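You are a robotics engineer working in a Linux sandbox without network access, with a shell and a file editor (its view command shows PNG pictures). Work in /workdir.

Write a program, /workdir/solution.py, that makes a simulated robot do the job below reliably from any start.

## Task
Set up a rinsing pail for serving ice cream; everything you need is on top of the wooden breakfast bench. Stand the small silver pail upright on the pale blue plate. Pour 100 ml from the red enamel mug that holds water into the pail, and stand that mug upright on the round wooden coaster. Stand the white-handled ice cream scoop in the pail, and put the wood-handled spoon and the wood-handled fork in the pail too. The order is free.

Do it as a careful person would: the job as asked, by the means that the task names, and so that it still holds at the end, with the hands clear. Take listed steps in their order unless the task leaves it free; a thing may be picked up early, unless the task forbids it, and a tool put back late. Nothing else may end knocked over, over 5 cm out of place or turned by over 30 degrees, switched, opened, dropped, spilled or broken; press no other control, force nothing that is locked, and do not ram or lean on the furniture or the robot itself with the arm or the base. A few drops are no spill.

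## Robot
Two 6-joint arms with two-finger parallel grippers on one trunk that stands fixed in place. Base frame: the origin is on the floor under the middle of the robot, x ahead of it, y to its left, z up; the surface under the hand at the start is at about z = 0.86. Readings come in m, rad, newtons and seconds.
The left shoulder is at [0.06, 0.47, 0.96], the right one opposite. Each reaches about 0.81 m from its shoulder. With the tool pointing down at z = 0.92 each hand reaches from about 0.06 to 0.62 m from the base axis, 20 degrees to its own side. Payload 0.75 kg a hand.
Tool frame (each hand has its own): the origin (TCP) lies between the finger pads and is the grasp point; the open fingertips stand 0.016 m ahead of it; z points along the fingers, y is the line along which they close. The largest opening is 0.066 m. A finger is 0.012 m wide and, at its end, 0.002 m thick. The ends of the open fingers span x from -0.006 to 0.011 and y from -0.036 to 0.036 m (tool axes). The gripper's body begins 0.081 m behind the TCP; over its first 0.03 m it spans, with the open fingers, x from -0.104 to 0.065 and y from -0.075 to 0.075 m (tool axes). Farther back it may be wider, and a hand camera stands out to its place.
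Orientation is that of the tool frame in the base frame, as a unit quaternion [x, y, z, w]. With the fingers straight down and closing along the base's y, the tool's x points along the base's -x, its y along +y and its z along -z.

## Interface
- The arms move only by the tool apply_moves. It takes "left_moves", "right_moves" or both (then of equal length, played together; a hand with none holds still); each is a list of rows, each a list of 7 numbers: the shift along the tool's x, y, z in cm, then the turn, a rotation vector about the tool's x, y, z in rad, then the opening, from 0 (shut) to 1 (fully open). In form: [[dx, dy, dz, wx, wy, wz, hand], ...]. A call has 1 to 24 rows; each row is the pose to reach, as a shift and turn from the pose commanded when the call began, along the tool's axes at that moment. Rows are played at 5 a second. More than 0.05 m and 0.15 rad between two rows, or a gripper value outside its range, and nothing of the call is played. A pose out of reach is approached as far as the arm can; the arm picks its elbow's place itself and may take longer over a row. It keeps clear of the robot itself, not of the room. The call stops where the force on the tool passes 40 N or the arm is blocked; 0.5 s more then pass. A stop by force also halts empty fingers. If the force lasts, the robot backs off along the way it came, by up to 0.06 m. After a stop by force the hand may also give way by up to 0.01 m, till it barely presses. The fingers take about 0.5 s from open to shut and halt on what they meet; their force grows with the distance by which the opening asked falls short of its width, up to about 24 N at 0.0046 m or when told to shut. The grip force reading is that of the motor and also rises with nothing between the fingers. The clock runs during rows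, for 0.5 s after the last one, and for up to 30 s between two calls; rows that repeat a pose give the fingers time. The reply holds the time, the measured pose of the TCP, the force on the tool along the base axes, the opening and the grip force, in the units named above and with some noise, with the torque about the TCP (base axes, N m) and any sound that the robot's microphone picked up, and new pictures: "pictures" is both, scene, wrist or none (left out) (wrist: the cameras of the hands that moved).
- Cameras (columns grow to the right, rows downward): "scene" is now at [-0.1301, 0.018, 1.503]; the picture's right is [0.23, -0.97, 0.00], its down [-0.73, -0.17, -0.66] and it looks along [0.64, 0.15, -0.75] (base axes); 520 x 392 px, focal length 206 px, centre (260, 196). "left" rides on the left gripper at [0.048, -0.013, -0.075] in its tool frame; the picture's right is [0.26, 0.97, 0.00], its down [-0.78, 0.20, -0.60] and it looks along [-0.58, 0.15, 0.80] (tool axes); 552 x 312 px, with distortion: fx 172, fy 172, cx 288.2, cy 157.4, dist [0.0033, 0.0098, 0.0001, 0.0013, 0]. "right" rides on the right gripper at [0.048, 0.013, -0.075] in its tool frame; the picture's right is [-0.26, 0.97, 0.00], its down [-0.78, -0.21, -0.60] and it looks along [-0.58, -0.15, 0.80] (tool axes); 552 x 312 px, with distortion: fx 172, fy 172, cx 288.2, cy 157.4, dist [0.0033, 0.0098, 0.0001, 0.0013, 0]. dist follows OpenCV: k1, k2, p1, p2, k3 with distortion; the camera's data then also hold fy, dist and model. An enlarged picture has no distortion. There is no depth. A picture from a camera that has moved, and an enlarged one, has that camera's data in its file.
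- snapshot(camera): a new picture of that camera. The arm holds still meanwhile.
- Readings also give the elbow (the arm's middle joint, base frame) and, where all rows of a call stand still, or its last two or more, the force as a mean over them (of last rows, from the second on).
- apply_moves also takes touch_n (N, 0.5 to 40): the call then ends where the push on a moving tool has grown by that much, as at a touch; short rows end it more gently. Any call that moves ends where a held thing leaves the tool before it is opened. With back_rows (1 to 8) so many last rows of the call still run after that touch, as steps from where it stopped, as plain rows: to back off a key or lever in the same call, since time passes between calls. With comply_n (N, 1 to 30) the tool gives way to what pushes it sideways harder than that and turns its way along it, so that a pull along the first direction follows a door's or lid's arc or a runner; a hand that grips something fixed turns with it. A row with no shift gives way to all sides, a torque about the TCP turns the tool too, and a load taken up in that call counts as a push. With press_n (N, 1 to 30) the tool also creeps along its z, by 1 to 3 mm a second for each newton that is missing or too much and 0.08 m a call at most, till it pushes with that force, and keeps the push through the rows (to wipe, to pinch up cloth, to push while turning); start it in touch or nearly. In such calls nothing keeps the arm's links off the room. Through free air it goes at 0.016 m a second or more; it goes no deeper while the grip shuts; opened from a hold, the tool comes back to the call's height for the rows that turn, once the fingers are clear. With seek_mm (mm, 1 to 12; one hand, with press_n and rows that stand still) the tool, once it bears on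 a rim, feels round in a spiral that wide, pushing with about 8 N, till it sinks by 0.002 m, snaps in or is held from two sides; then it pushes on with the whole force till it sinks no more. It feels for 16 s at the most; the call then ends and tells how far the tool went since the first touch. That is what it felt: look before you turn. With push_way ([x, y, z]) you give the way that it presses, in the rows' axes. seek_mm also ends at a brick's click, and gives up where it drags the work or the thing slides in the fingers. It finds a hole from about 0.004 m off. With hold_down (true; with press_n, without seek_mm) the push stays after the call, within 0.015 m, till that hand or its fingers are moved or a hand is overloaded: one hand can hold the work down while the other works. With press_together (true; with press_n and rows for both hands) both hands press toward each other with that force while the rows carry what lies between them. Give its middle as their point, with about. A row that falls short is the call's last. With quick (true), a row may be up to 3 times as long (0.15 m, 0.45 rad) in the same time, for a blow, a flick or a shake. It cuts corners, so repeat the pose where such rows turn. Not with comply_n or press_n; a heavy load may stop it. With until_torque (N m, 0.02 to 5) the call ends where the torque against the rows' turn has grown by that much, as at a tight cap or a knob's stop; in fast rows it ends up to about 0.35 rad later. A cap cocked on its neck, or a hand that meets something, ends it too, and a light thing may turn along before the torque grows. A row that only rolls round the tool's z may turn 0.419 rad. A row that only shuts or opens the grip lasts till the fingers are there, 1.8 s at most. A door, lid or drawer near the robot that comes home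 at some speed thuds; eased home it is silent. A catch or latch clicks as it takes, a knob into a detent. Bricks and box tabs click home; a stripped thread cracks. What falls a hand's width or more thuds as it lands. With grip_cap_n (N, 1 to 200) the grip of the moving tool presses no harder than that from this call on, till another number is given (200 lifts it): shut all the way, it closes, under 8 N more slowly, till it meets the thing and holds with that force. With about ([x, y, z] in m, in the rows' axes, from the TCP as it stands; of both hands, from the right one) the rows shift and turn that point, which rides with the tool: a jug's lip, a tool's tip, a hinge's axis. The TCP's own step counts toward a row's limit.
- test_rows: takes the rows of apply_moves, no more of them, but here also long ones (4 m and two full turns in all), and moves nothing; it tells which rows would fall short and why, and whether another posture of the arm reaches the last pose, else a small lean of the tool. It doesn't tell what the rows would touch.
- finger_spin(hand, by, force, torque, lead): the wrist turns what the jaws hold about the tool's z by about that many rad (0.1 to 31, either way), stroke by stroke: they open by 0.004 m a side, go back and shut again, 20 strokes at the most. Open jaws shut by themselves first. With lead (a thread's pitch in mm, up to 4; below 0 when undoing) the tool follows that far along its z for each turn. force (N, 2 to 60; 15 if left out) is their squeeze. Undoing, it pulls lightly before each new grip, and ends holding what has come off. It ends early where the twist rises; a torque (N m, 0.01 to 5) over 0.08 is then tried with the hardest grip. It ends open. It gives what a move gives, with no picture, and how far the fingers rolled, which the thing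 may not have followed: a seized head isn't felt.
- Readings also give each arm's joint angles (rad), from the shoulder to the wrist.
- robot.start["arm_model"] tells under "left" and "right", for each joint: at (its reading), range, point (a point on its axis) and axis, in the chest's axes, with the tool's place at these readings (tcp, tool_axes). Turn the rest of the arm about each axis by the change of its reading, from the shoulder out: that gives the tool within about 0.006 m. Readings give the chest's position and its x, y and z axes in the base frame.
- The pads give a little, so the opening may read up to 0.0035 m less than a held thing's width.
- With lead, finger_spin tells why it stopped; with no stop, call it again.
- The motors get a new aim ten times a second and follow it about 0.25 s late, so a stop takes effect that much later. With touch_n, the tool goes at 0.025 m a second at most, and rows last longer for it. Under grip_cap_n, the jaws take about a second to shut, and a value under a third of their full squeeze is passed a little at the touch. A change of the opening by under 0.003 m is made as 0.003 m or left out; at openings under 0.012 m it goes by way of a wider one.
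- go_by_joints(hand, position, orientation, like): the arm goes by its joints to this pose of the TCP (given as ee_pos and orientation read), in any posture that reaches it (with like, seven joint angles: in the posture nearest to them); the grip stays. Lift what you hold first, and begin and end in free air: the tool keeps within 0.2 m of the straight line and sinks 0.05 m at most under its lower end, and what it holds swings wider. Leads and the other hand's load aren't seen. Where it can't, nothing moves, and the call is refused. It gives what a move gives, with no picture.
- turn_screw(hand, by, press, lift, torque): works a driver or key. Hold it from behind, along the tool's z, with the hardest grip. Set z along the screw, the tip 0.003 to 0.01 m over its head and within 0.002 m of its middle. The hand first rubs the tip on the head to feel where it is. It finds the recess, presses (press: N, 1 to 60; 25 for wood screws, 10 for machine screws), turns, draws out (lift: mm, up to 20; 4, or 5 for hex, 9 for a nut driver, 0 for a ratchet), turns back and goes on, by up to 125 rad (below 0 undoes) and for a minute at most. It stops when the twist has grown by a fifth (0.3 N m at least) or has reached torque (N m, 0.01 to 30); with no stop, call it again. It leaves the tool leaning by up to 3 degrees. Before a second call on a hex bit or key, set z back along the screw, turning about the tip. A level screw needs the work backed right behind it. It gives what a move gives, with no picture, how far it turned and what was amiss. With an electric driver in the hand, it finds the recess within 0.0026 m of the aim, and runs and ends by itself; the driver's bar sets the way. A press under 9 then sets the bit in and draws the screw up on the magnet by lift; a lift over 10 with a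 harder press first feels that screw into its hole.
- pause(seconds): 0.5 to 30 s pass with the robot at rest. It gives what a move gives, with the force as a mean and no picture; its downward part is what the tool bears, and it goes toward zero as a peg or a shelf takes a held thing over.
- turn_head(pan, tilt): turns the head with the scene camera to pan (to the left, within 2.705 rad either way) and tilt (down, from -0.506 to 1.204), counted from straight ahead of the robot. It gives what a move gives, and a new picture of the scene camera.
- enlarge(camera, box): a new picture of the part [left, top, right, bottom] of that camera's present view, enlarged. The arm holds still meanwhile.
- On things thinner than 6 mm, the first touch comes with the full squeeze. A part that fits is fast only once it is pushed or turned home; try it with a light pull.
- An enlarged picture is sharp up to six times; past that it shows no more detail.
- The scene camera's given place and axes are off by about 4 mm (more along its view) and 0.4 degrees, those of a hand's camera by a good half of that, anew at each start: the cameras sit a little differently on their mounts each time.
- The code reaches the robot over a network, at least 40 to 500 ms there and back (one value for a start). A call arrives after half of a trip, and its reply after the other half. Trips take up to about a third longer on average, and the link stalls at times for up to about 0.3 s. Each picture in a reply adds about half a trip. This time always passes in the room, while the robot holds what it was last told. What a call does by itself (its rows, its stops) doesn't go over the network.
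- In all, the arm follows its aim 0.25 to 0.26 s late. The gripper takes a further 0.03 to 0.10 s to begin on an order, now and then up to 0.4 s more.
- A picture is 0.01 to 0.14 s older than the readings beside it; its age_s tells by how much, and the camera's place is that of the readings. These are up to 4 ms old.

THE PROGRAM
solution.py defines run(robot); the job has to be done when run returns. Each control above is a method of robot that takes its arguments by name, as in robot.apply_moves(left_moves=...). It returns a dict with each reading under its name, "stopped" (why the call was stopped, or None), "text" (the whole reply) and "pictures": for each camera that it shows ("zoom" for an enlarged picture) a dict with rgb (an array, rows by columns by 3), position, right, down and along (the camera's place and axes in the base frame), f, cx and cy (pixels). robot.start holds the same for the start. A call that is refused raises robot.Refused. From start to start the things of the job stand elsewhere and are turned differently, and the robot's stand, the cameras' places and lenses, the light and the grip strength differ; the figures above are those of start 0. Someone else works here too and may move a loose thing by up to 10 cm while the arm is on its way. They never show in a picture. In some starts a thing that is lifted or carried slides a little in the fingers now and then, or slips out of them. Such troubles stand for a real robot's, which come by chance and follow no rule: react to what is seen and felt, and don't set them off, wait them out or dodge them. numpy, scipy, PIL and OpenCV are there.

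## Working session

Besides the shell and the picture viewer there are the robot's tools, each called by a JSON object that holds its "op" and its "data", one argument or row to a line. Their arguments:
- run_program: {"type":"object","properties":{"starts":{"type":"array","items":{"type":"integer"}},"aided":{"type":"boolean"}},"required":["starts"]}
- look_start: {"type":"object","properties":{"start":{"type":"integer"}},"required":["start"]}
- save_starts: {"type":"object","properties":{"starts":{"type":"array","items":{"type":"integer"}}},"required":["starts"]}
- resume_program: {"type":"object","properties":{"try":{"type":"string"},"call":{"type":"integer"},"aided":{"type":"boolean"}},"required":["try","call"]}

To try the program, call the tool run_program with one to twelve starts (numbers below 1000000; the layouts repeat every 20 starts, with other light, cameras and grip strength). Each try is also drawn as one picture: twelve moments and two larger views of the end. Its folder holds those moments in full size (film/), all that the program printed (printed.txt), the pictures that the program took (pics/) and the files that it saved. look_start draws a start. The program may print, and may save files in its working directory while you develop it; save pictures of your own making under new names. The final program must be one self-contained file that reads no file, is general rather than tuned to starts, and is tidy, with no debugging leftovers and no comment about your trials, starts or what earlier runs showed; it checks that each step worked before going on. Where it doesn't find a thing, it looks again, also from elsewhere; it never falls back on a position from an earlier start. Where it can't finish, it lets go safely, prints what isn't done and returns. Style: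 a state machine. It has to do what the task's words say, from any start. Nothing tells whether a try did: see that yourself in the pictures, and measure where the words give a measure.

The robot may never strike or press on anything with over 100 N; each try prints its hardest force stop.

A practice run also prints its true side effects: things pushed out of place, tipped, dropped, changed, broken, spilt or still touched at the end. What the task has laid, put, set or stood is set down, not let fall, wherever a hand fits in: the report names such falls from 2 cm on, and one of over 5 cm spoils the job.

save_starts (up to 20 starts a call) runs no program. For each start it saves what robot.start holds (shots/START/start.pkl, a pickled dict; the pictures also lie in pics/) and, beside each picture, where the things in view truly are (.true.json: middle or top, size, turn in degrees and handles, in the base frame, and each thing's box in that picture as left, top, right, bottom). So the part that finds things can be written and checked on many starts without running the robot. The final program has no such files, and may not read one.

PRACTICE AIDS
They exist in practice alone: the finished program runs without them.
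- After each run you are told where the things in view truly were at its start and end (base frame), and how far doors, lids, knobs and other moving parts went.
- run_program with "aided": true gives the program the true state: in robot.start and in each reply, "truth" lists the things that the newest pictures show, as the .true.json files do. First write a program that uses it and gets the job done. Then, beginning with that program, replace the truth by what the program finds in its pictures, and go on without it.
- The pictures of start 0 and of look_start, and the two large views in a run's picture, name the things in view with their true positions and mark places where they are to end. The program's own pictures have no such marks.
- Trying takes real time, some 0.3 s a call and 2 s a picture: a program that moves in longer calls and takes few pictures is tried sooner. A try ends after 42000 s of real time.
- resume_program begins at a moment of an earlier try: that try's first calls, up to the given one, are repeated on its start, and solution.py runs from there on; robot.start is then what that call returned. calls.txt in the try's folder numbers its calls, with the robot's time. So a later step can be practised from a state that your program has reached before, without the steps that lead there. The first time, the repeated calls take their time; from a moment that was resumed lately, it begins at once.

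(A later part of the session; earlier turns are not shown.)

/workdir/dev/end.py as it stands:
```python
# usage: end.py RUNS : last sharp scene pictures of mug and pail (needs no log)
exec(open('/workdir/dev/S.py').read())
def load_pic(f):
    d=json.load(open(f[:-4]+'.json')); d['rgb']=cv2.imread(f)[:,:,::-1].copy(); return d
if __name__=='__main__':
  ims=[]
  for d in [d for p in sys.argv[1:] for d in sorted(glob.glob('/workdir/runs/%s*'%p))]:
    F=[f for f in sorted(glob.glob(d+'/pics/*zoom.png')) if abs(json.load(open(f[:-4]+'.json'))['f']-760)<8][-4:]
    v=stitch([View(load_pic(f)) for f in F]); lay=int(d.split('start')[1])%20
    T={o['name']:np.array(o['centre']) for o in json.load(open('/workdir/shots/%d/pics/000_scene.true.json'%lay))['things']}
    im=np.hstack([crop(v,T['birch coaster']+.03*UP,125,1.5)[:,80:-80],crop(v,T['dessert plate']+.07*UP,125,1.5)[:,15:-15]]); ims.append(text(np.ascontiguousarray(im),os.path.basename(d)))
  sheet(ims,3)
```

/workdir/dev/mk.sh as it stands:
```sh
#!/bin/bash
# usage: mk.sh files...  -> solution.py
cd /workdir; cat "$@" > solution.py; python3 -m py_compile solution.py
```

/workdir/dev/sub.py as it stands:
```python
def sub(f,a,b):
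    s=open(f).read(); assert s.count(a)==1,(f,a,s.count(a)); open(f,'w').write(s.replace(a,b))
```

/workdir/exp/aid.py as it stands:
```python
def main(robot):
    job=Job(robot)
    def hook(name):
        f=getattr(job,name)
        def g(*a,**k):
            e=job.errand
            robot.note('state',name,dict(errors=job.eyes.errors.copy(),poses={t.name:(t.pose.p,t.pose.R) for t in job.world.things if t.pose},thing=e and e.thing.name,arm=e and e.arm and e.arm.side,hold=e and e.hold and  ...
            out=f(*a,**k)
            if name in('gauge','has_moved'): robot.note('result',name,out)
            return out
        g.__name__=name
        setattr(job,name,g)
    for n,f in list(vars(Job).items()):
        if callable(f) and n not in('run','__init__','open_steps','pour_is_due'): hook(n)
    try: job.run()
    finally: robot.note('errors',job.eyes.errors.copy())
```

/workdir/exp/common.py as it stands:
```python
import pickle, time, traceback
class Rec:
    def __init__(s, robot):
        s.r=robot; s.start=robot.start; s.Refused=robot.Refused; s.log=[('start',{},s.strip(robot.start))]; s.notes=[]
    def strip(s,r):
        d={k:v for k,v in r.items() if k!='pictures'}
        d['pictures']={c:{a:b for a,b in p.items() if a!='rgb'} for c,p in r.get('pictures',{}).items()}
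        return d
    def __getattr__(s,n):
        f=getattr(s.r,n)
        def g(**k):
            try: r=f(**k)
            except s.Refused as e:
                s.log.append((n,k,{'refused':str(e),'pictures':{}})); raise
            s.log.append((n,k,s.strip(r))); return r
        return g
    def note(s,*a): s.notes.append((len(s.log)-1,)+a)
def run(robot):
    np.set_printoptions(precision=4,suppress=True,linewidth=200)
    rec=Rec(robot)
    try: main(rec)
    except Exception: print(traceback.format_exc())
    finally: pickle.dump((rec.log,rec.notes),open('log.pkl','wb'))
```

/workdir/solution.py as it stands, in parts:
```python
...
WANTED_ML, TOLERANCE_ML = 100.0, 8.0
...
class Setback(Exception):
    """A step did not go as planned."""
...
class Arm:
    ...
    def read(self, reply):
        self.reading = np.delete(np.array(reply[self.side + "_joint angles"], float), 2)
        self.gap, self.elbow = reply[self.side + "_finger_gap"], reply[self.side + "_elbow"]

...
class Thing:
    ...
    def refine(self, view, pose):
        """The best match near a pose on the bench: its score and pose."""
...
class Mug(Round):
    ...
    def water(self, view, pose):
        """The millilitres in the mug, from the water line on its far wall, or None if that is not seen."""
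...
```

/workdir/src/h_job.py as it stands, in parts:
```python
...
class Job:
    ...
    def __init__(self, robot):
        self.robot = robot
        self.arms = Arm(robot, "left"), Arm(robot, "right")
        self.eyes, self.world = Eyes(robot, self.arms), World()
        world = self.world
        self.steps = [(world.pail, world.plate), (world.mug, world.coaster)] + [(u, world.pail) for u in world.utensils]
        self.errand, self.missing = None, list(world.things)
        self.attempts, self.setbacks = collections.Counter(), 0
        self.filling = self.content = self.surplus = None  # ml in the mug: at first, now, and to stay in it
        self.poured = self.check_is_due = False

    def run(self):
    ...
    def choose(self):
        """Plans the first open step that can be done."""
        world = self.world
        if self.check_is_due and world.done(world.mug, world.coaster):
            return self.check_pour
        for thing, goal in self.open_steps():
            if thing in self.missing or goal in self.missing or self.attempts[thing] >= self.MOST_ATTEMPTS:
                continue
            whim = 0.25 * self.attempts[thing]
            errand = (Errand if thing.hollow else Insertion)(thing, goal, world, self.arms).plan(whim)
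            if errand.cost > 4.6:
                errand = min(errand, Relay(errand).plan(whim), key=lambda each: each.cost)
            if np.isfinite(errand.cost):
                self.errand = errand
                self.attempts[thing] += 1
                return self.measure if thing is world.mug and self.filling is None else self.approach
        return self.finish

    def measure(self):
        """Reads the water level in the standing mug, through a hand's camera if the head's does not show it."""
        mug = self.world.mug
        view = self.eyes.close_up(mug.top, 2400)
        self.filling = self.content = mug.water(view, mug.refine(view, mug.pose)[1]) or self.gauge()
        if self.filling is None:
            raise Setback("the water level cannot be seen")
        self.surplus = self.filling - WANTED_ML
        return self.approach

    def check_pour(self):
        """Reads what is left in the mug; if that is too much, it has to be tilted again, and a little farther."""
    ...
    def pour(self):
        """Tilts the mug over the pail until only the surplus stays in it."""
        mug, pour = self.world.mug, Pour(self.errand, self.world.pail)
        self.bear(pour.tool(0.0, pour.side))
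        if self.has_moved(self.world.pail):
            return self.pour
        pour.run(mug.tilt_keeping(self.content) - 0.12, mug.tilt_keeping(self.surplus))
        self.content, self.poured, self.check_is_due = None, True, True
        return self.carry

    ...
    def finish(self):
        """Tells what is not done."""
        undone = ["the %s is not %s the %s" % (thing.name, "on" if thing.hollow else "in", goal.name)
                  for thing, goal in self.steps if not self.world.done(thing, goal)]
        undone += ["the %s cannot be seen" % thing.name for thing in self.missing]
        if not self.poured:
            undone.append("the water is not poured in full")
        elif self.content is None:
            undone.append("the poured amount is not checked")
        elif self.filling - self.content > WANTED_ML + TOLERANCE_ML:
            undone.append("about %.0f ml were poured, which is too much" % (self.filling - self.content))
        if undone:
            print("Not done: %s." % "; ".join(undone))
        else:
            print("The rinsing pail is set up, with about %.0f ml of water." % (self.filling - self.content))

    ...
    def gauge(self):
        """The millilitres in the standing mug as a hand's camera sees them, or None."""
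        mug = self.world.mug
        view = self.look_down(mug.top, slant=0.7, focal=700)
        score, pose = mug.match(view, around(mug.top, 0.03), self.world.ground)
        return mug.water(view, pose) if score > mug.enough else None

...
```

View /tmp/a.png

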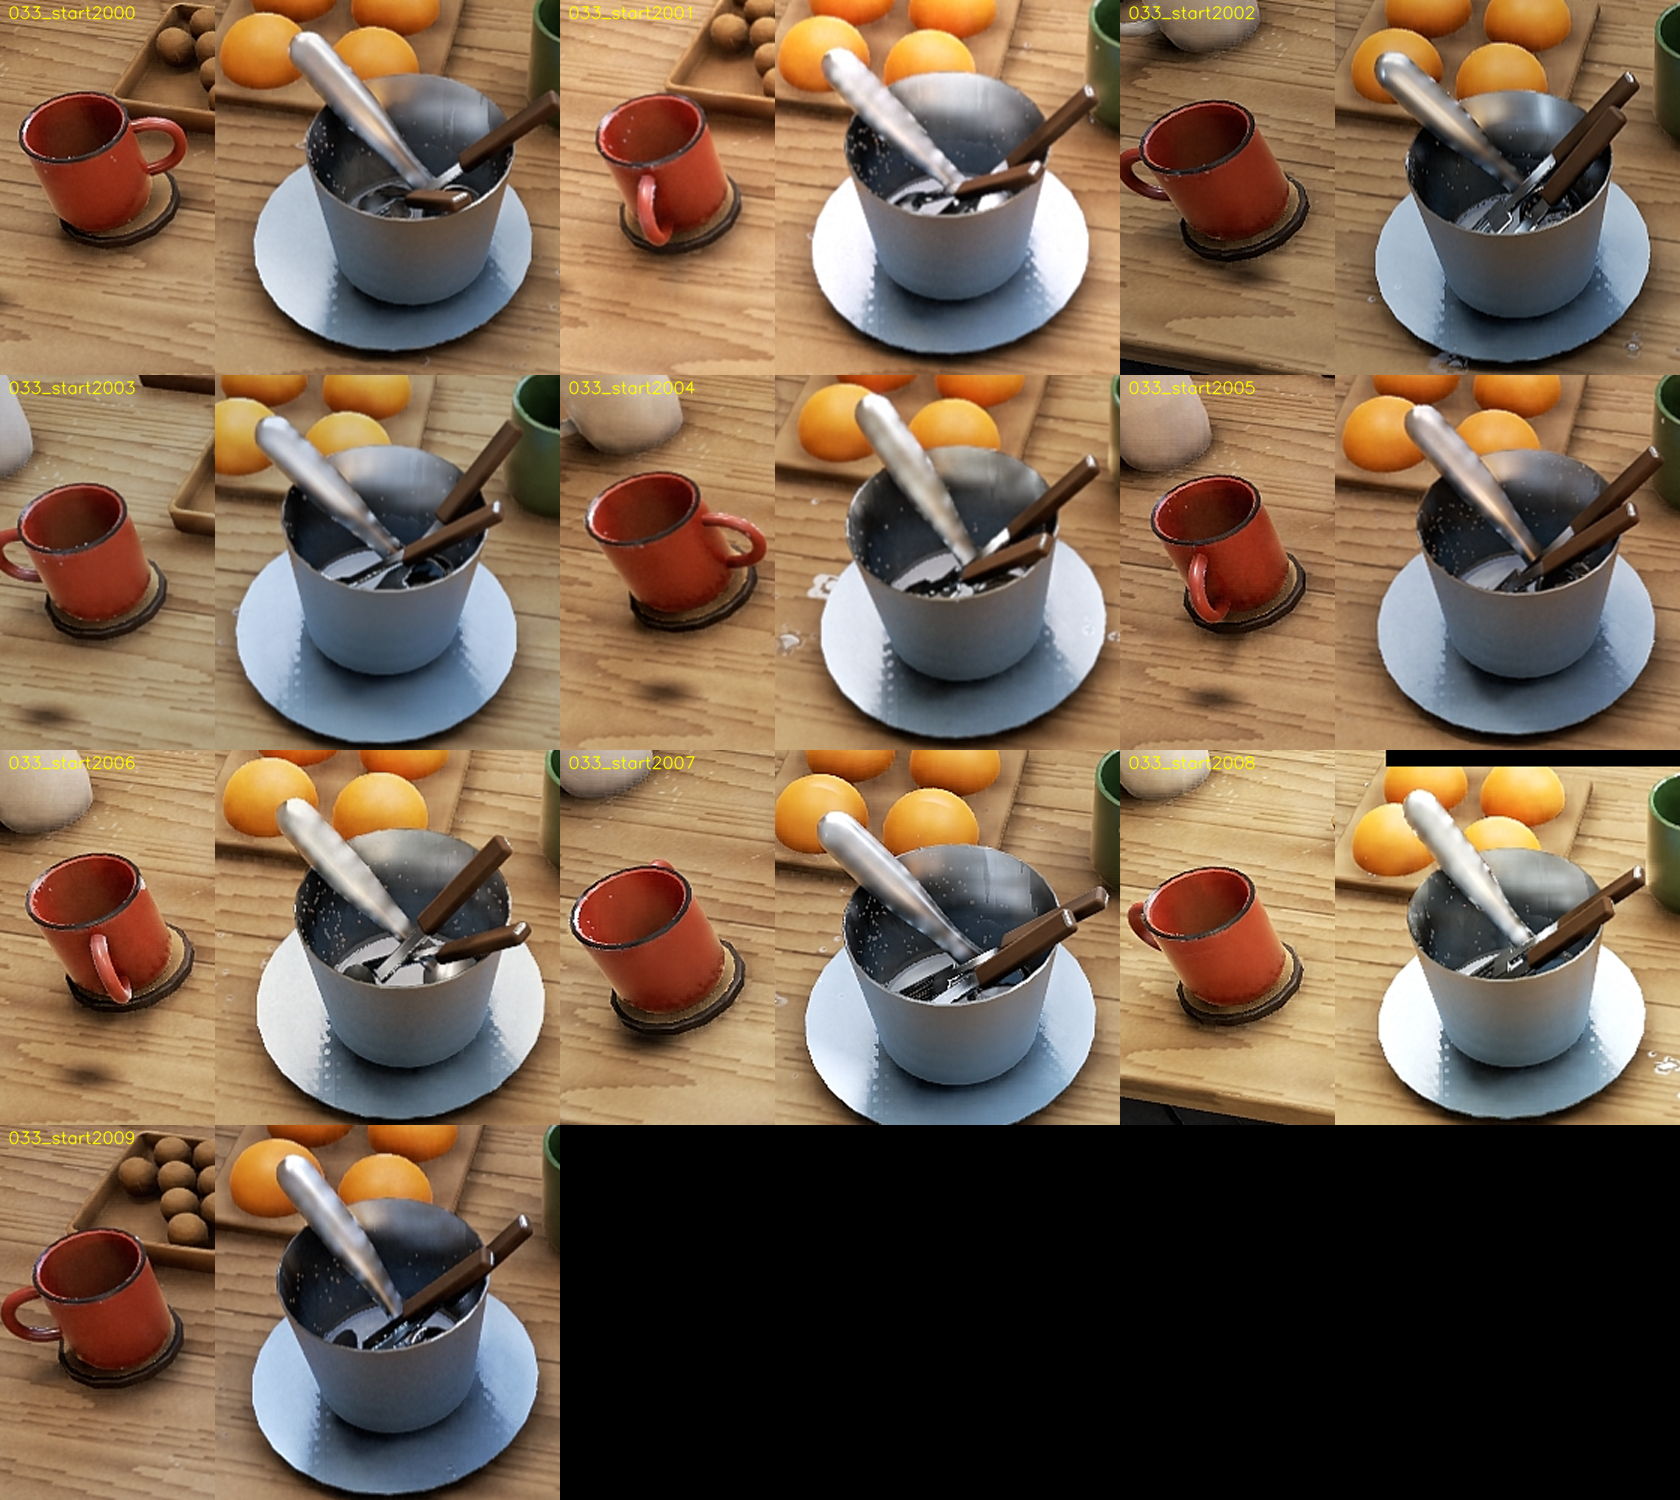

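{"op": "run_program", "data": {
  "starts": [2010,2011,2012,2013,2014,2015,2016,2017,2018,2019]
}}

```text
start 2010: the program ran to its end; ended at 547 s after 282 calls; force stops 0; side effects: spilled 24 ml or g; something was spilt; picture: runs/034_start2010/film.png
truly, at the start (base frame, m): ice pail middle [0.38, -0.03, 0.91], turned 90.0 degrees; dessert plate middle [0.34, 0.15, 0.866], turned 90.0 degrees; enamel camping mug middle [0.373, 0.321, 0.897], turned -94.0 degrees; birch coaster middle [0.39, 0.503, 0.864], turned -84.0 degrees; ice cream scoop middle [0.286, 0.413, 0.873], turned 87.0 degrees; wood-handled spoon middle [0.243, -0.103, 0.864], turned 58.0 degrees; wood-handled fork middle [0.295, -0.185, 0.864], turned -101.0 degrees; enamel water jug middle [0.523, -0.43, 0.945], turned -150.0 degrees; halved orange middle [0.508, 0.295, 0.892], turned -150.0 degrees; halved orange middle [0.508, 0.205, 0.892], turned 170.0 degrees; walnut middle [0.488, 0.432, 0.881], turned 130.0 degrees; walnut middle [0.518, 0.416, 0.881], turned -20.0 degrees; batter jug middle [0.533, -0.668, 0.92], turned -110.0 degrees; walnut middle [0.516, 0.451, 0.881], turned 80.0 degrees; small cutting board middle [0.55, 0.25, 0.867], turned 90.0 degrees; walnut middle [0.549, 0.433, 0.881], turned -170.0 degrees
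truly, at the end (base frame, m): ice pail middle [0.334, 0.142, 0.923], turned 67.0 degrees; dessert plate middle [0.34, 0.15, 0.866], turned 90.0 degrees; enamel camping mug middle [0.381, 0.52, 0.906], turned 120.0 degrees; birch coaster middle [0.39, 0.503, 0.864], turned -84.0 degrees; ice cream scoop middle [0.358, 0.168, 0.951], turned -92.0 degrees; wood-handled spoon middle [0.326, 0.129, 0.938], turned -160.0 degrees; wood-handled fork middle [0.344, 0.122, 0.942], turned -148.0 degrees
truly, parts that move: waffle iron switch turns from 0 (shut) to 50 (open) degrees: -0 at the start, -0 to -0 on the way, -0 at the end; breakfast bench third top drawer slides from 0 (shut) to 710 (open) mm: 0 at the start, 0 to 0 on the way, 0 at the end
Setback in approach: the mug has been moved
Setback in pour: stopped in row 7 (left hand): the held thing left the tool; the commanded pose is now the measured one
The rinsing pail is set up, with about 102 ml of water.

start 2011: the program ran to its end; ended at 448 s after 241 calls; force stops 0; side effects: none; picture: runs/034_start2011/film.png
truly, at the start (base frame, m): ice pail middle [0.48, -0.08, 0.91], turned 90.0 degrees; dessert plate middle [0.44, 0.1, 0.866], turned 90.0 degrees; enamel camping mug middle [0.48, 0.298, 0.897], turned 90.0 degrees; birch coaster middle [0.481, 0.459, 0.864], turned -13.0 degrees; ice cream scoop middle [0.343, 0.361, 0.873], turned 103.0 degrees; wood-handled spoon middle [0.459, -0.212, 0.864], turned 87.0 degrees; wood-handled fork middle [0.386, -0.145, 0.864], turned 90.0 degrees; enamel water jug middle [0.623, -0.48, 0.945], turned -150.0 degrees; halved orange middle [0.608, 0.155, 0.892], turned 170.0 degrees; halved orange middle [0.608, 0.245, 0.892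], turned -150.0 degrees; stoneware mug middle [0.611, -0.025, 0.905], turned -120.0 degrees; walnut middle [0.588, 0.382, 0.881], turned 130.0 degrees
truly, at the end (base frame, m): ice pail middle [0.44, 0.102, 0.923], turned 89.0 degrees; dessert plate middle [0.44, 0.1, 0.866], turned 90.0 degrees; enamel camping mug middle [0.48, 0.48, 0.906], turned 82.0 degrees; birch coaster middle [0.481, 0.459, 0.864], turned -13.0 degrees; ice cream scoop middle [0.47, 0.122, 0.951], turned -103.0 degrees; wood-handled spoon middle [0.449, 0.08, 0.939], turned 107.0 degrees; wood-handled fork middle [0.461, 0.096, 0.943], turned 73.0 degrees
truly, parts that move: breakfast bench third top drawer slides from 0 (shut) to 710 (open) mm: 0 at the start, 0 to 0 on the way, 0 at the end; coffee mill crank turns from 0 (shut) to 360 (open) degrees: 0 at the start, 0 to 0 on the way, 0 at the end
The rinsing pail is set up, with about 95 ml of water.

start 2012: the program ran to its end; ended at 512 s after 282 calls; force stops 0; side effects: none; picture: runs/034_start2012/film.png
truly, at the start (base frame, m): ice pail middle [0.48, -0.08, 0.91], turned 90.0 degrees; dessert plate middle [0.44, 0.1, 0.866], turned 90.0 degrees; enamel camping mug middle [0.465, 0.284, 0.897], turned -167.0 degrees; birch coaster middle [0.45, 0.44, 0.864], turned 60.0 degrees; ice cream scoop middle [0.33, 0.369, 0.873], turned 100.0 degrees; wood-handled spoon middle [0.339, -0.097, 0.864], turned 128.0 degrees; wood-handled fork middle [0.377, -0.262, 0.864], turned -110.0 degrees; enamel water jug middle [0.623, -0.48, 0.945], turned -150.0 degrees; halved orange middle [0.608, 0.245, 0.892], turned -150.0 degrees; halved orange middle [0.608, 0.155, 0.892], turned 170.0 degrees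; walnut middle [0.588, 0.382, 0.881], turned 130.0 degrees
truly, at the end (base frame, m): ice pail middle [0.441, 0.096, 0.923], turned 116.0 degrees; dessert plate middle [0.44, 0.1, 0.866], turned 90.0 degrees; enamel camping mug middle [0.432, 0.429, 0.906], turned -150.0 degrees; birch coaster middle [0.45, 0.44, 0.864], turned 60.0 degrees; ice cream scoop middle [0.465, 0.116, 0.951], turned -96.0 degrees; wood-handled spoon middle [0.429, 0.089, 0.935], turned 153.0 degrees; wood-handled fork middle [0.431, 0.063, 0.946], turned -166.0 degrees
truly, parts that move: breakfast bench third top drawer slides from 0 (shut) to 710 (open) mm: 0 at the start, 0 to 0 on the way, 0 at the end; coffee brewer switch turns from 0 (shut) to 50 (open) degrees: -0 at the start, -0 to -0 on the way, -0 at the end; coffee mill crank turns from 0 (shut) to 360 (open) degrees: 0 at the start, 0 to 0 on the way, 0 at the end
The rinsing pail is set up, with about 100 ml of water.

start 2013: the program ran to its end; ended at 523 s after 252 calls; force stops 0; side effects: none; picture: runs/034_start2013/film.png
truly, at the start (base frame, m): ice pail middle [0.38, -0.03, 0.91], turned 90.0 degrees; dessert plate middle [0.34, 0.15, 0.866], turned 90.0 degrees; enamel camping mug middle [0.37, 0.373, 0.897], turned 128.0 degrees; birch coaster middle [0.374, 0.524, 0.864], turned -155.0 degrees; ice cream scoop middle [0.238, 0.39, 0.873], turned -99.0 degrees; wood-handled spoon middle [0.29, -0.249, 0.864], turned 57.0 degrees; wood-handled fork middle [0.288, -0.128, 0.864], turned 91.0 degrees; enamel water jug middle [0.523, -0.43, 0.945], turned -150.0 degrees; halved orange middle [0.508, 0.205, 0.892], turned 170.0 degrees; halved orange middle [0.508, 0.295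, 0.892], turned -150.0 degrees; batter jug middle [0.533, -0.668, 0.92], turned -110.0 degrees; stoneware mug middle [0.511, 0.025, 0.905], turned -120.0 degrees; small cutting board middle [0.55, 0.25, 0.867], turned 90.0 degrees; halved orange middle [0.593, 0.205, 0.892], turned 90.0 degrees; walnut middle [0.488, 0.432, 0.881], turned 130.0 degrees; ground coffee jar middle [0.52, -0.23, 0.903], turned -90.0 degrees
truly, at the end (base frame, m): ice pail middle [0.335, 0.144, 0.923], turned 68.0 degrees; dessert plate middle [0.34, 0.15, 0.866], turned 90.0 degrees; enamel camping mug middle [0.353, 0.511, 0.906], turned -134.0 degrees; birch coaster middle [0.374, 0.524, 0.864], turned -155.0 degrees; ice cream scoop middle [0.354, 0.164, 0.949], turned -95.0 degrees; wood-handled spoon middle [0.319, 0.145, 0.936], turned 133.0 degrees; wood-handled fork middle [0.311, 0.111, 0.955], turned 117.0 degrees
truly, parts that move: breakfast bench third top drawer slides from 0 (shut) to 710 (open) mm: 0 at the start, 0 to 0 on the way, 0 at the end; coffee mill crank turns from 0 (shut) to 360 (open) degrees: 0 at the start, 0 to 0 on the way, 0 at the end
The rinsing pail is set up, with about 96 ml of water.

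start 2014: the program ran to its end; ended at 431 s after 235 calls; force stops 0; side effects: none; picture: runs/034_start2014/film.png
truly, at the start (base frame, m): ice pail middle [0.38, -0.08, 0.91], turned 90.0 degrees; dessert plate middle [0.34, 0.1, 0.866], turned 90.0 degrees; enamel camping mug middle [0.38, 0.298, 0.897], turned 90.0 degrees; birch coaster middle [0.38, 0.392, 0.864], turned 90.0 degrees; ice cream scoop middle [0.264, 0.35, 0.873], turned -111.0 degrees; wood-handled spoon middle [0.34, -0.236, 0.864], turned 67.0 degrees; wood-handled fork middle [0.286, -0.145, 0.864], turned 90.0 degrees; enamel water jug middle [0.523, -0.48, 0.945], turned -150.0 degrees; halved orange middle [0.508, 0.155, 0.892], turned 170.0 degrees; halved orange middle [0.508, 0.245, 0.892], turned -150.0 degrees; small cutting board middle [0.55, 0.2, 0.867], turned 90.0 degrees; walnut middle [0.488, 0.382, 0.881], turned 130.0 degrees; ground coffee jar middle [0.52, -0.28, 0.903], turned -90.0 degrees; walnut middle [0.518, 0.366, 0.881], turned -20.0 degrees; stoneware mug middle [0.511, -0.025, 0.905], turned -120.0 degrees; halved orange middle [0.593, 0.155, 0.892], turned 90.0 degrees
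truly, at the end (base frame, m): ice pail middle [0.344, 0.101, 0.923], turned 85.0 degrees; dessert plate middle [0.34, 0.1, 0.866], turned 90.0 degrees; enamel camping mug middle [0.367, 0.382, 0.906], turned -149.0 degrees; birch coaster middle [0.38, 0.392, 0.864], turned 90.0 degrees; ice cream scoop middle [0.364, 0.116, 0.947], turned -116.0 degrees; wood-handled spoon middle [0.336, 0.093, 0.935], turned 159.0 degrees; wood-handled fork middle [0.355, 0.072, 0.948], turned 61.0 degrees
truly, parts that move: coffee mill crank turns from 0 (shut) to 360 (open) degrees: 0 at the start, 0 to 0 on the way, 0 at the end; coffee brewer switch turns from 0 (shut) to 50 (open) degrees: -0 at the start, -0 to -0 on the way, -0 at the end; breakfast bench third top drawer slides from 0 (shut) to 710 (open) mm: 0 at the start, 0 to 0 on the way, 0 at the end
The rinsing pail is set up, with about 100 ml of water.

start 2015: the program ran to its end; ended at 442 s after 244 calls; force stops 0; side effects: none; picture: runs/034_start2015/film.png
truly, at the start (base frame, m): ice pail middle [0.38, -0.03, 0.91], turned 90.0 degrees; dessert plate middle [0.34, 0.15, 0.866], turned 90.0 degrees; enamel camping mug middle [0.38, 0.348, 0.897], turned 90.0 degrees; birch coaster middle [0.354, 0.466, 0.864], turned 95.0 degrees; ice cream scoop middle [0.26, 0.36, 0.873], turned 90.0 degrees; wood-handled spoon middle [0.312, -0.189, 0.864], turned 57.0 degrees; wood-handled fork middle [0.286, -0.095, 0.864], turned 90.0 degrees; enamel water jug middle [0.523, -0.43, 0.945], turned -150.0 degrees; halved orange middle [0.508, 0.205, 0.892], turned 170.0 degrees; halved orange middle [0.508, 0.295, 0.892], turned -150.0 degrees; batter jug middle [0.533, -0.668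, 0.92], turned -110.0 degrees; small cutting board middle [0.55, 0.25, 0.867], turned 90.0 degrees; stoneware mug middle [0.511, 0.025, 0.905], turned -120.0 degrees; walnut middle [0.488, 0.432, 0.881], turned 130.0 degrees; walnut middle [0.518, 0.416, 0.881], turned -20.0 degrees; halved orange middle [0.593, 0.205, 0.892], turned 90.0 degrees
truly, at the end (base frame, m): ice pail middle [0.338, 0.151, 0.923], turned 70.0 degrees; dessert plate middle [0.34, 0.15, 0.866], turned 90.0 degrees; enamel camping mug middle [0.355, 0.483, 0.906], turned 90.0 degrees; birch coaster middle [0.354, 0.466, 0.864], turned 95.0 degrees; ice cream scoop middle [0.357, 0.172, 0.949], turned -96.0 degrees; wood-handled spoon middle [0.334, 0.144, 0.942], turned 39.0 degrees; wood-handled fork middle [0.332, 0.128, 0.949], turned 18.0 degrees
truly, parts that move: breakfast bench third top drawer slides from 0 (shut) to 710 (open) mm: 0 at the start, 0 to 0 on the way, 0 at the end
The rinsing pail is set up, with about 103 ml of water.

start 2016: the program ran to its end; ended at 588 s after 284 calls; force stops 0; side effects: none; picture: runs/034_start2016/film.png
truly, at the start (base frame, m): ice pail middle [0.43, -0.03, 0.91], turned 90.0 degrees; dessert plate middle [0.39, 0.15, 0.866], turned 90.0 degrees; enamel camping mug middle [0.417, 0.364, 0.897], turned 4.0 degrees; birch coaster middle [0.394, 0.466, 0.864], turned -93.0 degrees; ice cream scoop middle [0.275, 0.378, 0.873], turned 83.0 degrees; wood-handled spoon middle [0.296, -0.246, 0.864], turned 73.0 degrees; wood-handled fork middle [0.332, -0.157, 0.864], turned -100.0 degrees; enamel water jug middle [0.573, -0.43, 0.945], turned -150.0 degrees; halved orange middle [0.558, 0.205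, 0.892], turned 170.0 degrees; halved orange middle [0.558, 0.295, 0.892], turned -150.0 degrees; batter jug middle [0.583, -0.668, 0.92], turned -110.0 degrees; stoneware mug middle [0.561, 0.025, 0.905], turned -120.0 degrees; walnut middle [0.538, 0.432, 0.881], turned 130.0 degrees; ground coffee jar middle [0.57, -0.23, 0.903], turned -90.0 degrees; small cutting board middle [0.6, 0.25, 0.867], turned 90.0 degrees
truly, at the end (base frame, m): ice pail middle [0.39, 0.147, 0.923], turned 75.0 degrees; dessert plate middle [0.39, 0.15, 0.866], turned 90.0 degrees; enamel camping mug middle [0.41, 0.465, 0.906], turned 0.0 degrees; birch coaster middle [0.394, 0.466, 0.864], turned -93.0 degrees; ice cream scoop middle [0.398, 0.163, 0.948], turned -103.0 degrees; wood-handled spoon middle [0.388, 0.131, 0.943], turned 105.0 degrees; wood-handled fork middle [0.366, 0.128, 0.945], turned 158.0 degrees
truly, parts that move: waffle iron switch turns from 0 (shut) to 50 (open) degrees: -0 at the start, -0 to -0 on the way, -0 at the end; breakfast bench third top drawer slides from 0 (shut) to 710 (open) mm: 0 at the start, 0 to 0 on the way, 0 at the end; coffee mill crank turns from 0 (shut) to 360 (open) degrees: 0 at the start, 0 to 0 on the way, 0 at the end; coffee brewer switch turns from 0 (shut) to 50 (open) degrees: -0 at the start, -0 to -0 on the way, -0 at the end
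Setback in carry: the spoon has met something in the pail
Not done: the spoon cannot be seen.

start 2017: the program ran to its end; ended at 580 s after 265 calls; force stops 0; side effects: none; picture: runs/034_start2017/film.png
truly, at the start (base frame, m): ice pail middle [0.43, 0.02, 0.91], turned 90.0 degrees; dessert plate middle [0.39, 0.2, 0.866], turned 90.0 degrees; enamel camping mug middle [0.431, 0.387, 0.897], turned 177.0 degrees; birch coaster middle [0.414, 0.542, 0.864], turned -2.0 degrees; ice cream scoop middle [0.298, 0.421, 0.873], turned 77.0 degrees; wood-handled spoon middle [0.296, -0.191, 0.864], turned -98.0 degrees; wood-handled fork middle [0.394, -0.102, 0.864], turned -89.0 degrees; enamel water jug middle [0.573, -0.38, 0.945], turned -150.0 degrees; halved orange middle [0.558, 0.255, 0.892], turned 170.0 degrees; halved orange middle [0.558, 0.345, 0.892], turned -150.0 degrees; batter jug middle [0.583, -0.618, 0.92], turned -110.0 degrees; walnut middle [0.538, 0.482, 0.881], turned 130.0 degrees; small cutting board middle [0.6, 0.3, 0.867], turned 90.0 degrees; walnut middle [0.568, 0.466, 0.881], turned -20.0 degrees; stoneware mug middle [0.561, 0.075, 0.905], turned -120.0 degrees; walnut middle [0.566, 0.501, 0.881], turned 80.0 degrees
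truly, at the end (base frame, m): ice pail middle [0.384, 0.204, 0.923], turned 85.0 degrees; dessert plate middle [0.39, 0.2, 0.866], turned 90.0 degrees; enamel camping mug middle [0.401, 0.522, 0.906], turned -118.0 degrees; birch coaster middle [0.414, 0.542, 0.864], turned -2.0 degrees; ice cream scoop middle [0.41, 0.224, 0.951], turned -99.0 degrees; wood-handled spoon middle [0.368, 0.198, 0.936], turned 165.0 degrees; wood-handled fork middle [0.378, 0.179, 0.942], turned -171.0 degrees
truly, parts that move: waffle iron lid turns from 0 (shut) to 100 (open) degrees: -0 at the start, -0 to -0 on the way, -0 at the end; breakfast bench third top drawer slides from 0 (shut) to 710 (open) mm: 0 at the start, 0 to 0 on the way, 0 at the end; coffee brewer switch turns from 0 (shut) to 50 (open) degrees: -0 at the start, -0 to -0 on the way, -0 at the end; coffee mill crank turns from 0 (shut) to 360 (open) degrees: 0 at the start, 0 to 0 on the way, 0 at the end
Setback in approach: the pail has been moved
The rinsing pail is set up, with about 99 ml of water.

start 2018: the program ran to its end; ended at 477 s after 256 calls; force stops 0; side effects: none; picture: runs/034_start2018/film.png
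truly, at the start (base frame, m): ice pail middle [0.43, -0.03, 0.91], turned 90.0 degrees; dessert plate middle [0.337, 0.158, 0.866], turned -93.0 degrees; enamel camping mug middle [0.43, 0.348, 0.897], turned 90.0 degrees; birch coaster middle [0.42, 0.495, 0.864], turned -31.0 degrees; ice cream scoop middle [0.31, 0.439, 0.873], turned 95.0 degrees; wood-handled spoon middle [0.371, -0.226, 0.864], turned 38.0 degrees; wood-handled fork middle [0.336, -0.095, 0.864], turned 90.0 degrees; enamel water jug middle [0.573, -0.43, 0.945], turned -150.0 degrees; halved orange middle [0.558, 0.295, 0.892], turned -150.0 degrees; halved orange middle [0.558, 0.205, 0.892], turned 170.0 degrees; walnut middle [0.538, 0.432, 0.881], turned 130.0 degrees; walnut middle [0.568, 0.416, 0.881], turned -20.0 degrees; small cutting board middle [0.6, 0.25, 0.867], turned 90.0 degrees; batter jug middle [0.583, -0.668, 0.92], turned -110.0 degrees; walnut middle [0.566, 0.451, 0.881], turned 80.0 degrees; walnut middle [0.599, 0.433, 0.881], turned -170.0 degrees
truly, at the end (base frame, m): ice pail middle [0.344, 0.159, 0.923], turned 123.0 degrees; dessert plate middle [0.337, 0.158, 0.866], turned -93.0 degrees; enamel camping mug middle [0.403, 0.491, 0.906], turned -160.0 degrees; birch coaster middle [0.42, 0.495, 0.864], turned -31.0 degrees; ice cream scoop middle [0.37, 0.183, 0.952], turned -91.0 degrees; wood-handled spoon middle [0.333, 0.141, 0.936], turned 36.0 degrees; wood-handled fork middle [0.357, 0.141, 0.943], turned 17.0 degrees
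truly, parts that move: breakfast bench third top drawer slides from 0 (shut) to 710 (open) mm: 0 at the start, 0 to 0 on the way, 0 at the end; coffee mill crank turns from 0 (shut) to 360 (open) degrees: 0 at the start, 0 to 0 on the way, 0 at the end
Setback in approach: the spoon has been moved
The rinsing pail is set up, with about 97 ml of water.

start 2019: the program ran to its end; ended at 471 s after 238 calls; force stops 0; side effects: none; picture: runs/034_start2019/film.png
truly, at the start (base frame, m): ice pail middle [0.43, -0.08, 0.91], turned 90.0 degrees; dessert plate middle [0.39, 0.1, 0.866], turned 90.0 degrees; enamel camping mug middle [0.422, 0.308, 0.897], turned 157.0 degrees; birch coaster middle [0.418, 0.443, 0.864], turned -169.0 degrees; ice cream scoop middle [0.303, 0.315, 0.873], turned -93.0 degrees; wood-handled spoon middle [0.262, -0.032, 0.864], turned -178.0 degrees; wood-handled fork middle [0.336, -0.145, 0.864], turned 90.0 degrees; enamel water jug middle [0.573, -0.48, 0.945], turned -150.0 degrees; halved orange middle [0.558, 0.245, 0.892], turned -150.0 degrees; halved orange middle [0.558, 0.155, 0.892], turned 170.0 degrees; ground coffee jar middle [0.57, -0.28, 0.903], turned -90.0 degrees; walnut middle [0.538, 0.382, 0.881], turned 130.0 degrees; walnut middle [0.568, 0.366, 0.881], turned -20.0 degrees; small cutting board middle [0.6, 0.2, 0.867], turned 90.0 degrees; batter jug middle [0.583, -0.718, 0.92], turned -110.0 degrees; stoneware mug middle [0.561, -0.025, 0.905], turned -120.0 degrees
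truly, at the end (base frame, m): ice pail middle [0.39, 0.101, 0.923], turned 122.0 degrees; dessert plate middle [0.39, 0.1, 0.866], turned 90.0 degrees; enamel camping mug middle [0.397, 0.439, 0.906], turned -162.0 degrees; birch coaster middle [0.418, 0.443, 0.864], turned -169.0 degrees; ice cream scoop middle [0.419, 0.121, 0.951], turned -103.0 degrees; wood-handled spoon middle [0.398, 0.097, 0.941], turned 97.0 degrees; wood-handled fork middle [0.411, 0.091, 0.944], turned 49.0 degrees
truly, parts that move: breakfast bench third top drawer slides from 0 (shut) to 710 (open) mm: 0 at the start, 0 to 0 on the way, 0 at the end; breakfast bench second top drawer slides from 0 (shut) to 710 (open) mm: 0 at the start, 0 to 0 on the way, 0 at the end
The rinsing pail is set up, with about 96 ml of water.
```

```bash
cd /workdir; python3 dev/end.py 034; sed -n 95,175p runs/034_start2010/calls.txt | tr '\n' ';'; ls runs/034_start2010/pics | grep png | tr '\n' ' '
```

```text
95 177.8 s enlarge;96 178.2 s enlarge;97 178.5 s enlarge;98 178.9 s enlarge;99 185.9 s apply_moves;100 190.5 s apply_moves;101 191.7 s pause;102 191.9 s snapshot;103 193.3 s pause;104 193.6 s snapshot;105 195.6 s apply_moves;106 196.9 s pause;107 197.1 s snapshot;108 199.7 s apply_moves;109 201.1 s apply_moves;110 202.6 s apply_moves;111 204.4 s apply_moves;112 207.1 s apply_moves;113 208.9 s apply_moves;114 210.5 s apply_moves;115 212.6 s apply_moves;116 217.2 s apply_moves;117 221.8 s apply_moves;118 222.8 s go_by_joints;119 223.0 s enlarge;120 223.4 s enlarge;121 223.8 s enlarge;122 224.1 s enlarge;123 232.1 s apply_moves;124 233.3 s pause;125 233.5 s snapshot;126 235.7 s pause;127 235.9 s snapshot;128 237.8 s apply_moves;129 239.2 s apply_moves;130 240.5 s pause;131 240.7 s snapshot;132 243.1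 s apply_moves;133 244.4 s apply_moves;134 246.0 s apply_moves;135 247.7 s apply_moves;136 250.7 s apply_moves;137 254.8 s apply_moves;138 258.9 s apply_moves;139 260.2 s apply_moves;140 261.6 s apply_moves;141 261.8 s enlarge;142 265.9 s apply_moves;143 268.8 s apply_moves;144 271.6 s pause;145 276.1 s apply_moves;146 277.5 s apply_moves;147 282.7 s apply_moves;148 285.8 s apply_moves;149 287.2 s apply_moves;150 287.4 s enlarge;151 289.2 s apply_moves;152 290.6 s apply_moves;153 291.9 s apply_moves;154 293.2 s apply_moves;155 294.6 s apply_moves;156 295.9 s apply_moves;157 297.3 s apply_moves;158 298.6 s apply_moves;159 300.2 s apply_moves;160 301.1 s apply_moves;161 302.4 s apply_moves;162 303.8 s apply_moves;163 305.9 s apply_moves;164 309.7 s apply_moves;165 313.3 s apply_moves;166 314.3 s go_by_joints;167 314.5 s enlarge;168 314.9 s enlarge;169 315.2 s enlarge;170 315.5 s enlarge;171 320.8 s apply_moves;172 322.0 s pause;173 322.2 s snapshot;174 322.6 s enlarge;175 325.7 s apply_moves;000_left.png 000_right.png 000_scene.png 004_scene.png 005_zoom.png 006_zoom.png 007_zoom.png 008_zoom.png 013_left.png 018_left.png 022_left.png 028_left.png 032_left.png 038_right.png 043_right.png 047_right.png 053_right.png 057_right.png 059_zoom.png 060_zoom.png 062_zoom.png 063_zoom.png 069_left.png 071_left.png 074_left.png 084_zoom.png 105_zoom.png 106_zoom.png 107_zoom.png 108_zoom.png 109_zoom.png 113_left.png 115_left.png 121_zoom.png 122_zoom.png 123_zoom.png 124_zoom.png 129_left.png 131_left.png 135_left.png 149_zoom.png 150_zoom.png 151_zoom.png 152_zoom.png 155_left.png 158_left.png 162_left.png 174_zoom.png 184_zoom.png 203_zoom.png 204_zoom.png 205_zoom.png 206_zoom.png 209_left.png 210_zoom.png 216_left.png 218_left.png 221_left.png 225_left.png 233_zoom.png 242_zoom.png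 243_zoom.png 244_zoom.png 245_zoom.png 249_right.png 252_right.png 258_right.png 267_right.png 277_zoom.png 286_zoom.png 287_zoom.png 288_zoom.png 289_zoom.png 294_right.png 296_right.png 299_right.png 307_right.png 316_zoom.png 325_zoom.png 326_zoom.png 327_zoom.png 328_zoom.png 
```

View /tmp/a.png

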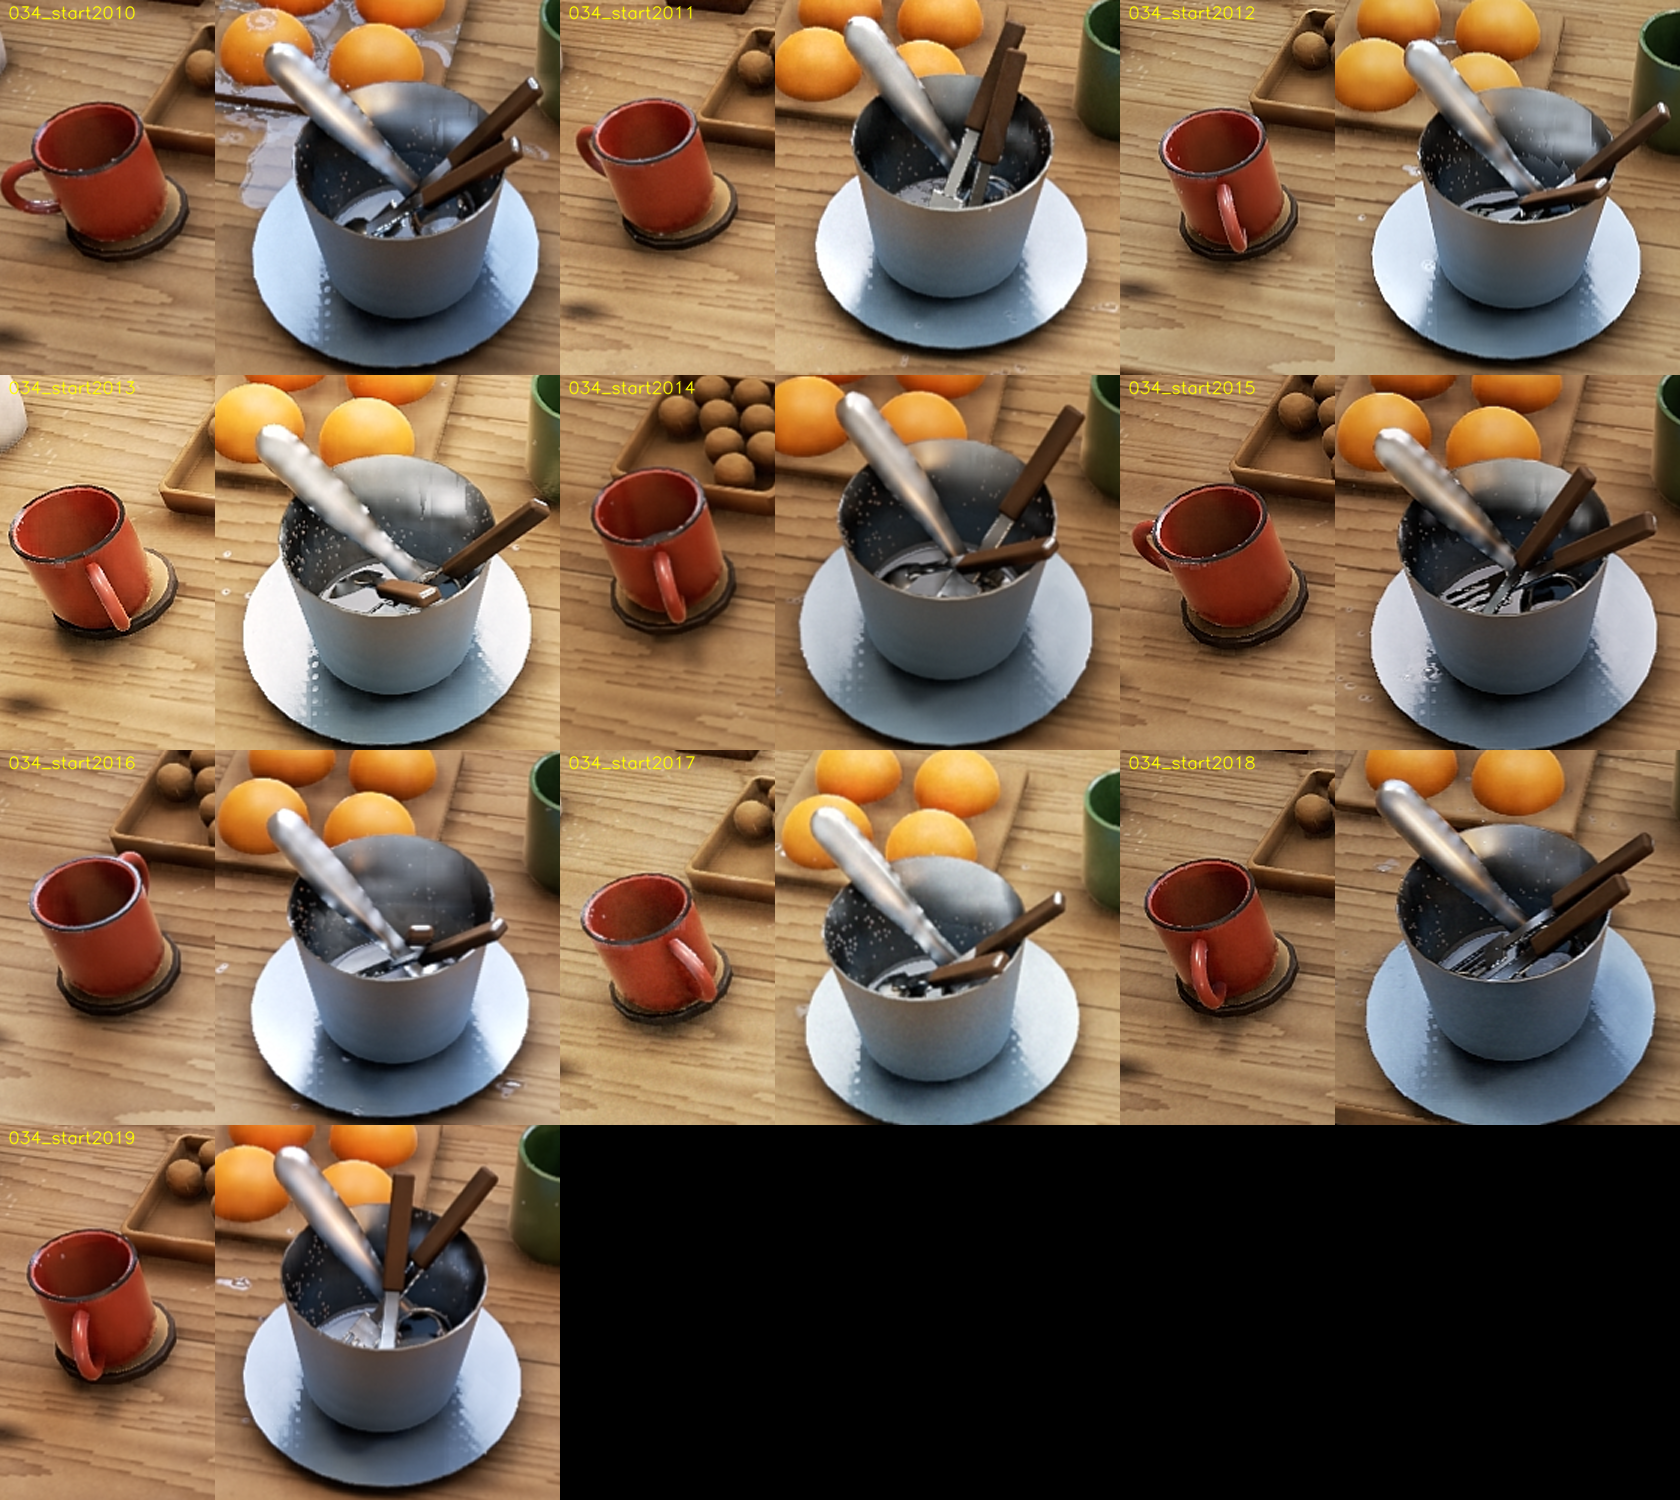

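View /workdir/runs/034_start2010/film.png

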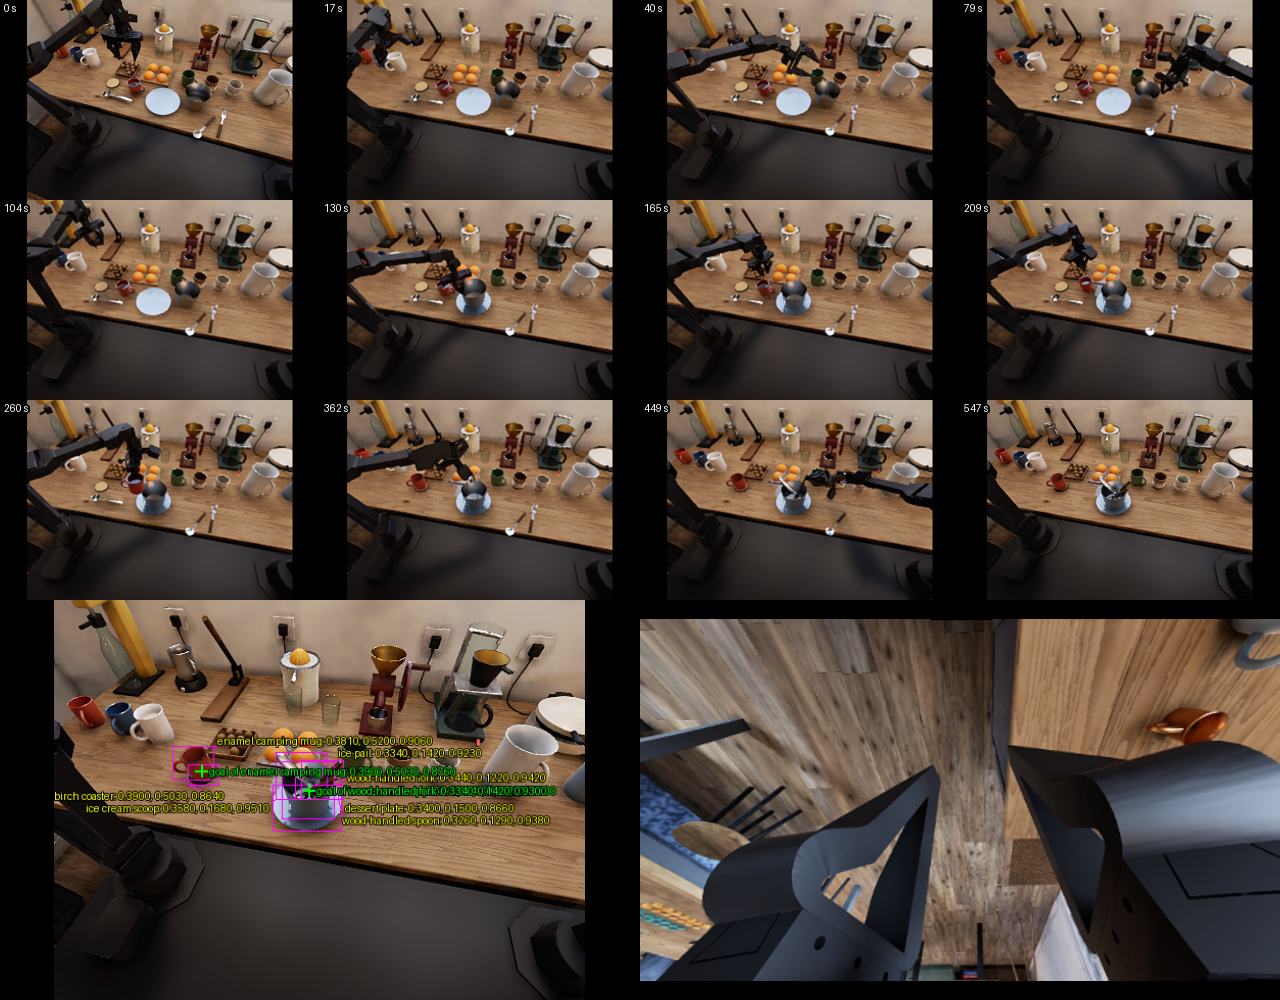

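```bash
cd /workdir && cp -r src src_run034 && mv solution_run033.py.txt src_run034/solution.txt && python3 - <<'E'
exec(open('dev/sub.py').read())
f='src/h_job.py'
sub(f,'''        self.filling = self.content = self.surplus = None  # ml in the mug: at first, now, and to stay in it
        self.poured = self.check_is_due = False
''','''        self.filling = self.content = self.surplus = None  # ml in the mug: before pouring, now, and to stay in it
        self.tilted = self.poured = self.check_is_due = False
        self.spilt = 0.0
''')
sub(f,"if thing is world.mug and self.filling is None else","if thing is world.mug and not self.tilted else")
sub(f,'''        self.filling = self.content = mug.water(view, mug.refine(view, mug.pose)[1]) or self.gauge()
        if self.filling is None:
            raise Setback("the water level cannot be seen")
        self.surplus = self.filling - WANTED_ML
''','''        self.content = mug.water(view, mug.refine(view, mug.pose)[1]) or self.gauge()
        if self.content is None:
            raise Setback("the water level cannot be seen")
        if self.filling and self.filling - self.content > TOLERANCE_ML:
            self.spilt += self.filling - self.content
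        self.filling, self.surplus = self.content, self.content - WANTED_ML
''')
sub(f,'''        pour.run(mug''','''        self.tilted = True
        pour.run(mug''')
sub(f,'''        if undone:
''','''        if self.spilt:
            undone.append("about %.0f ml were spilt" % self.spilt)
        if undone:
''')
E
dev/mk.sh src/*.py exp/common.py exp/aid.py
```

```text
(no output)
```

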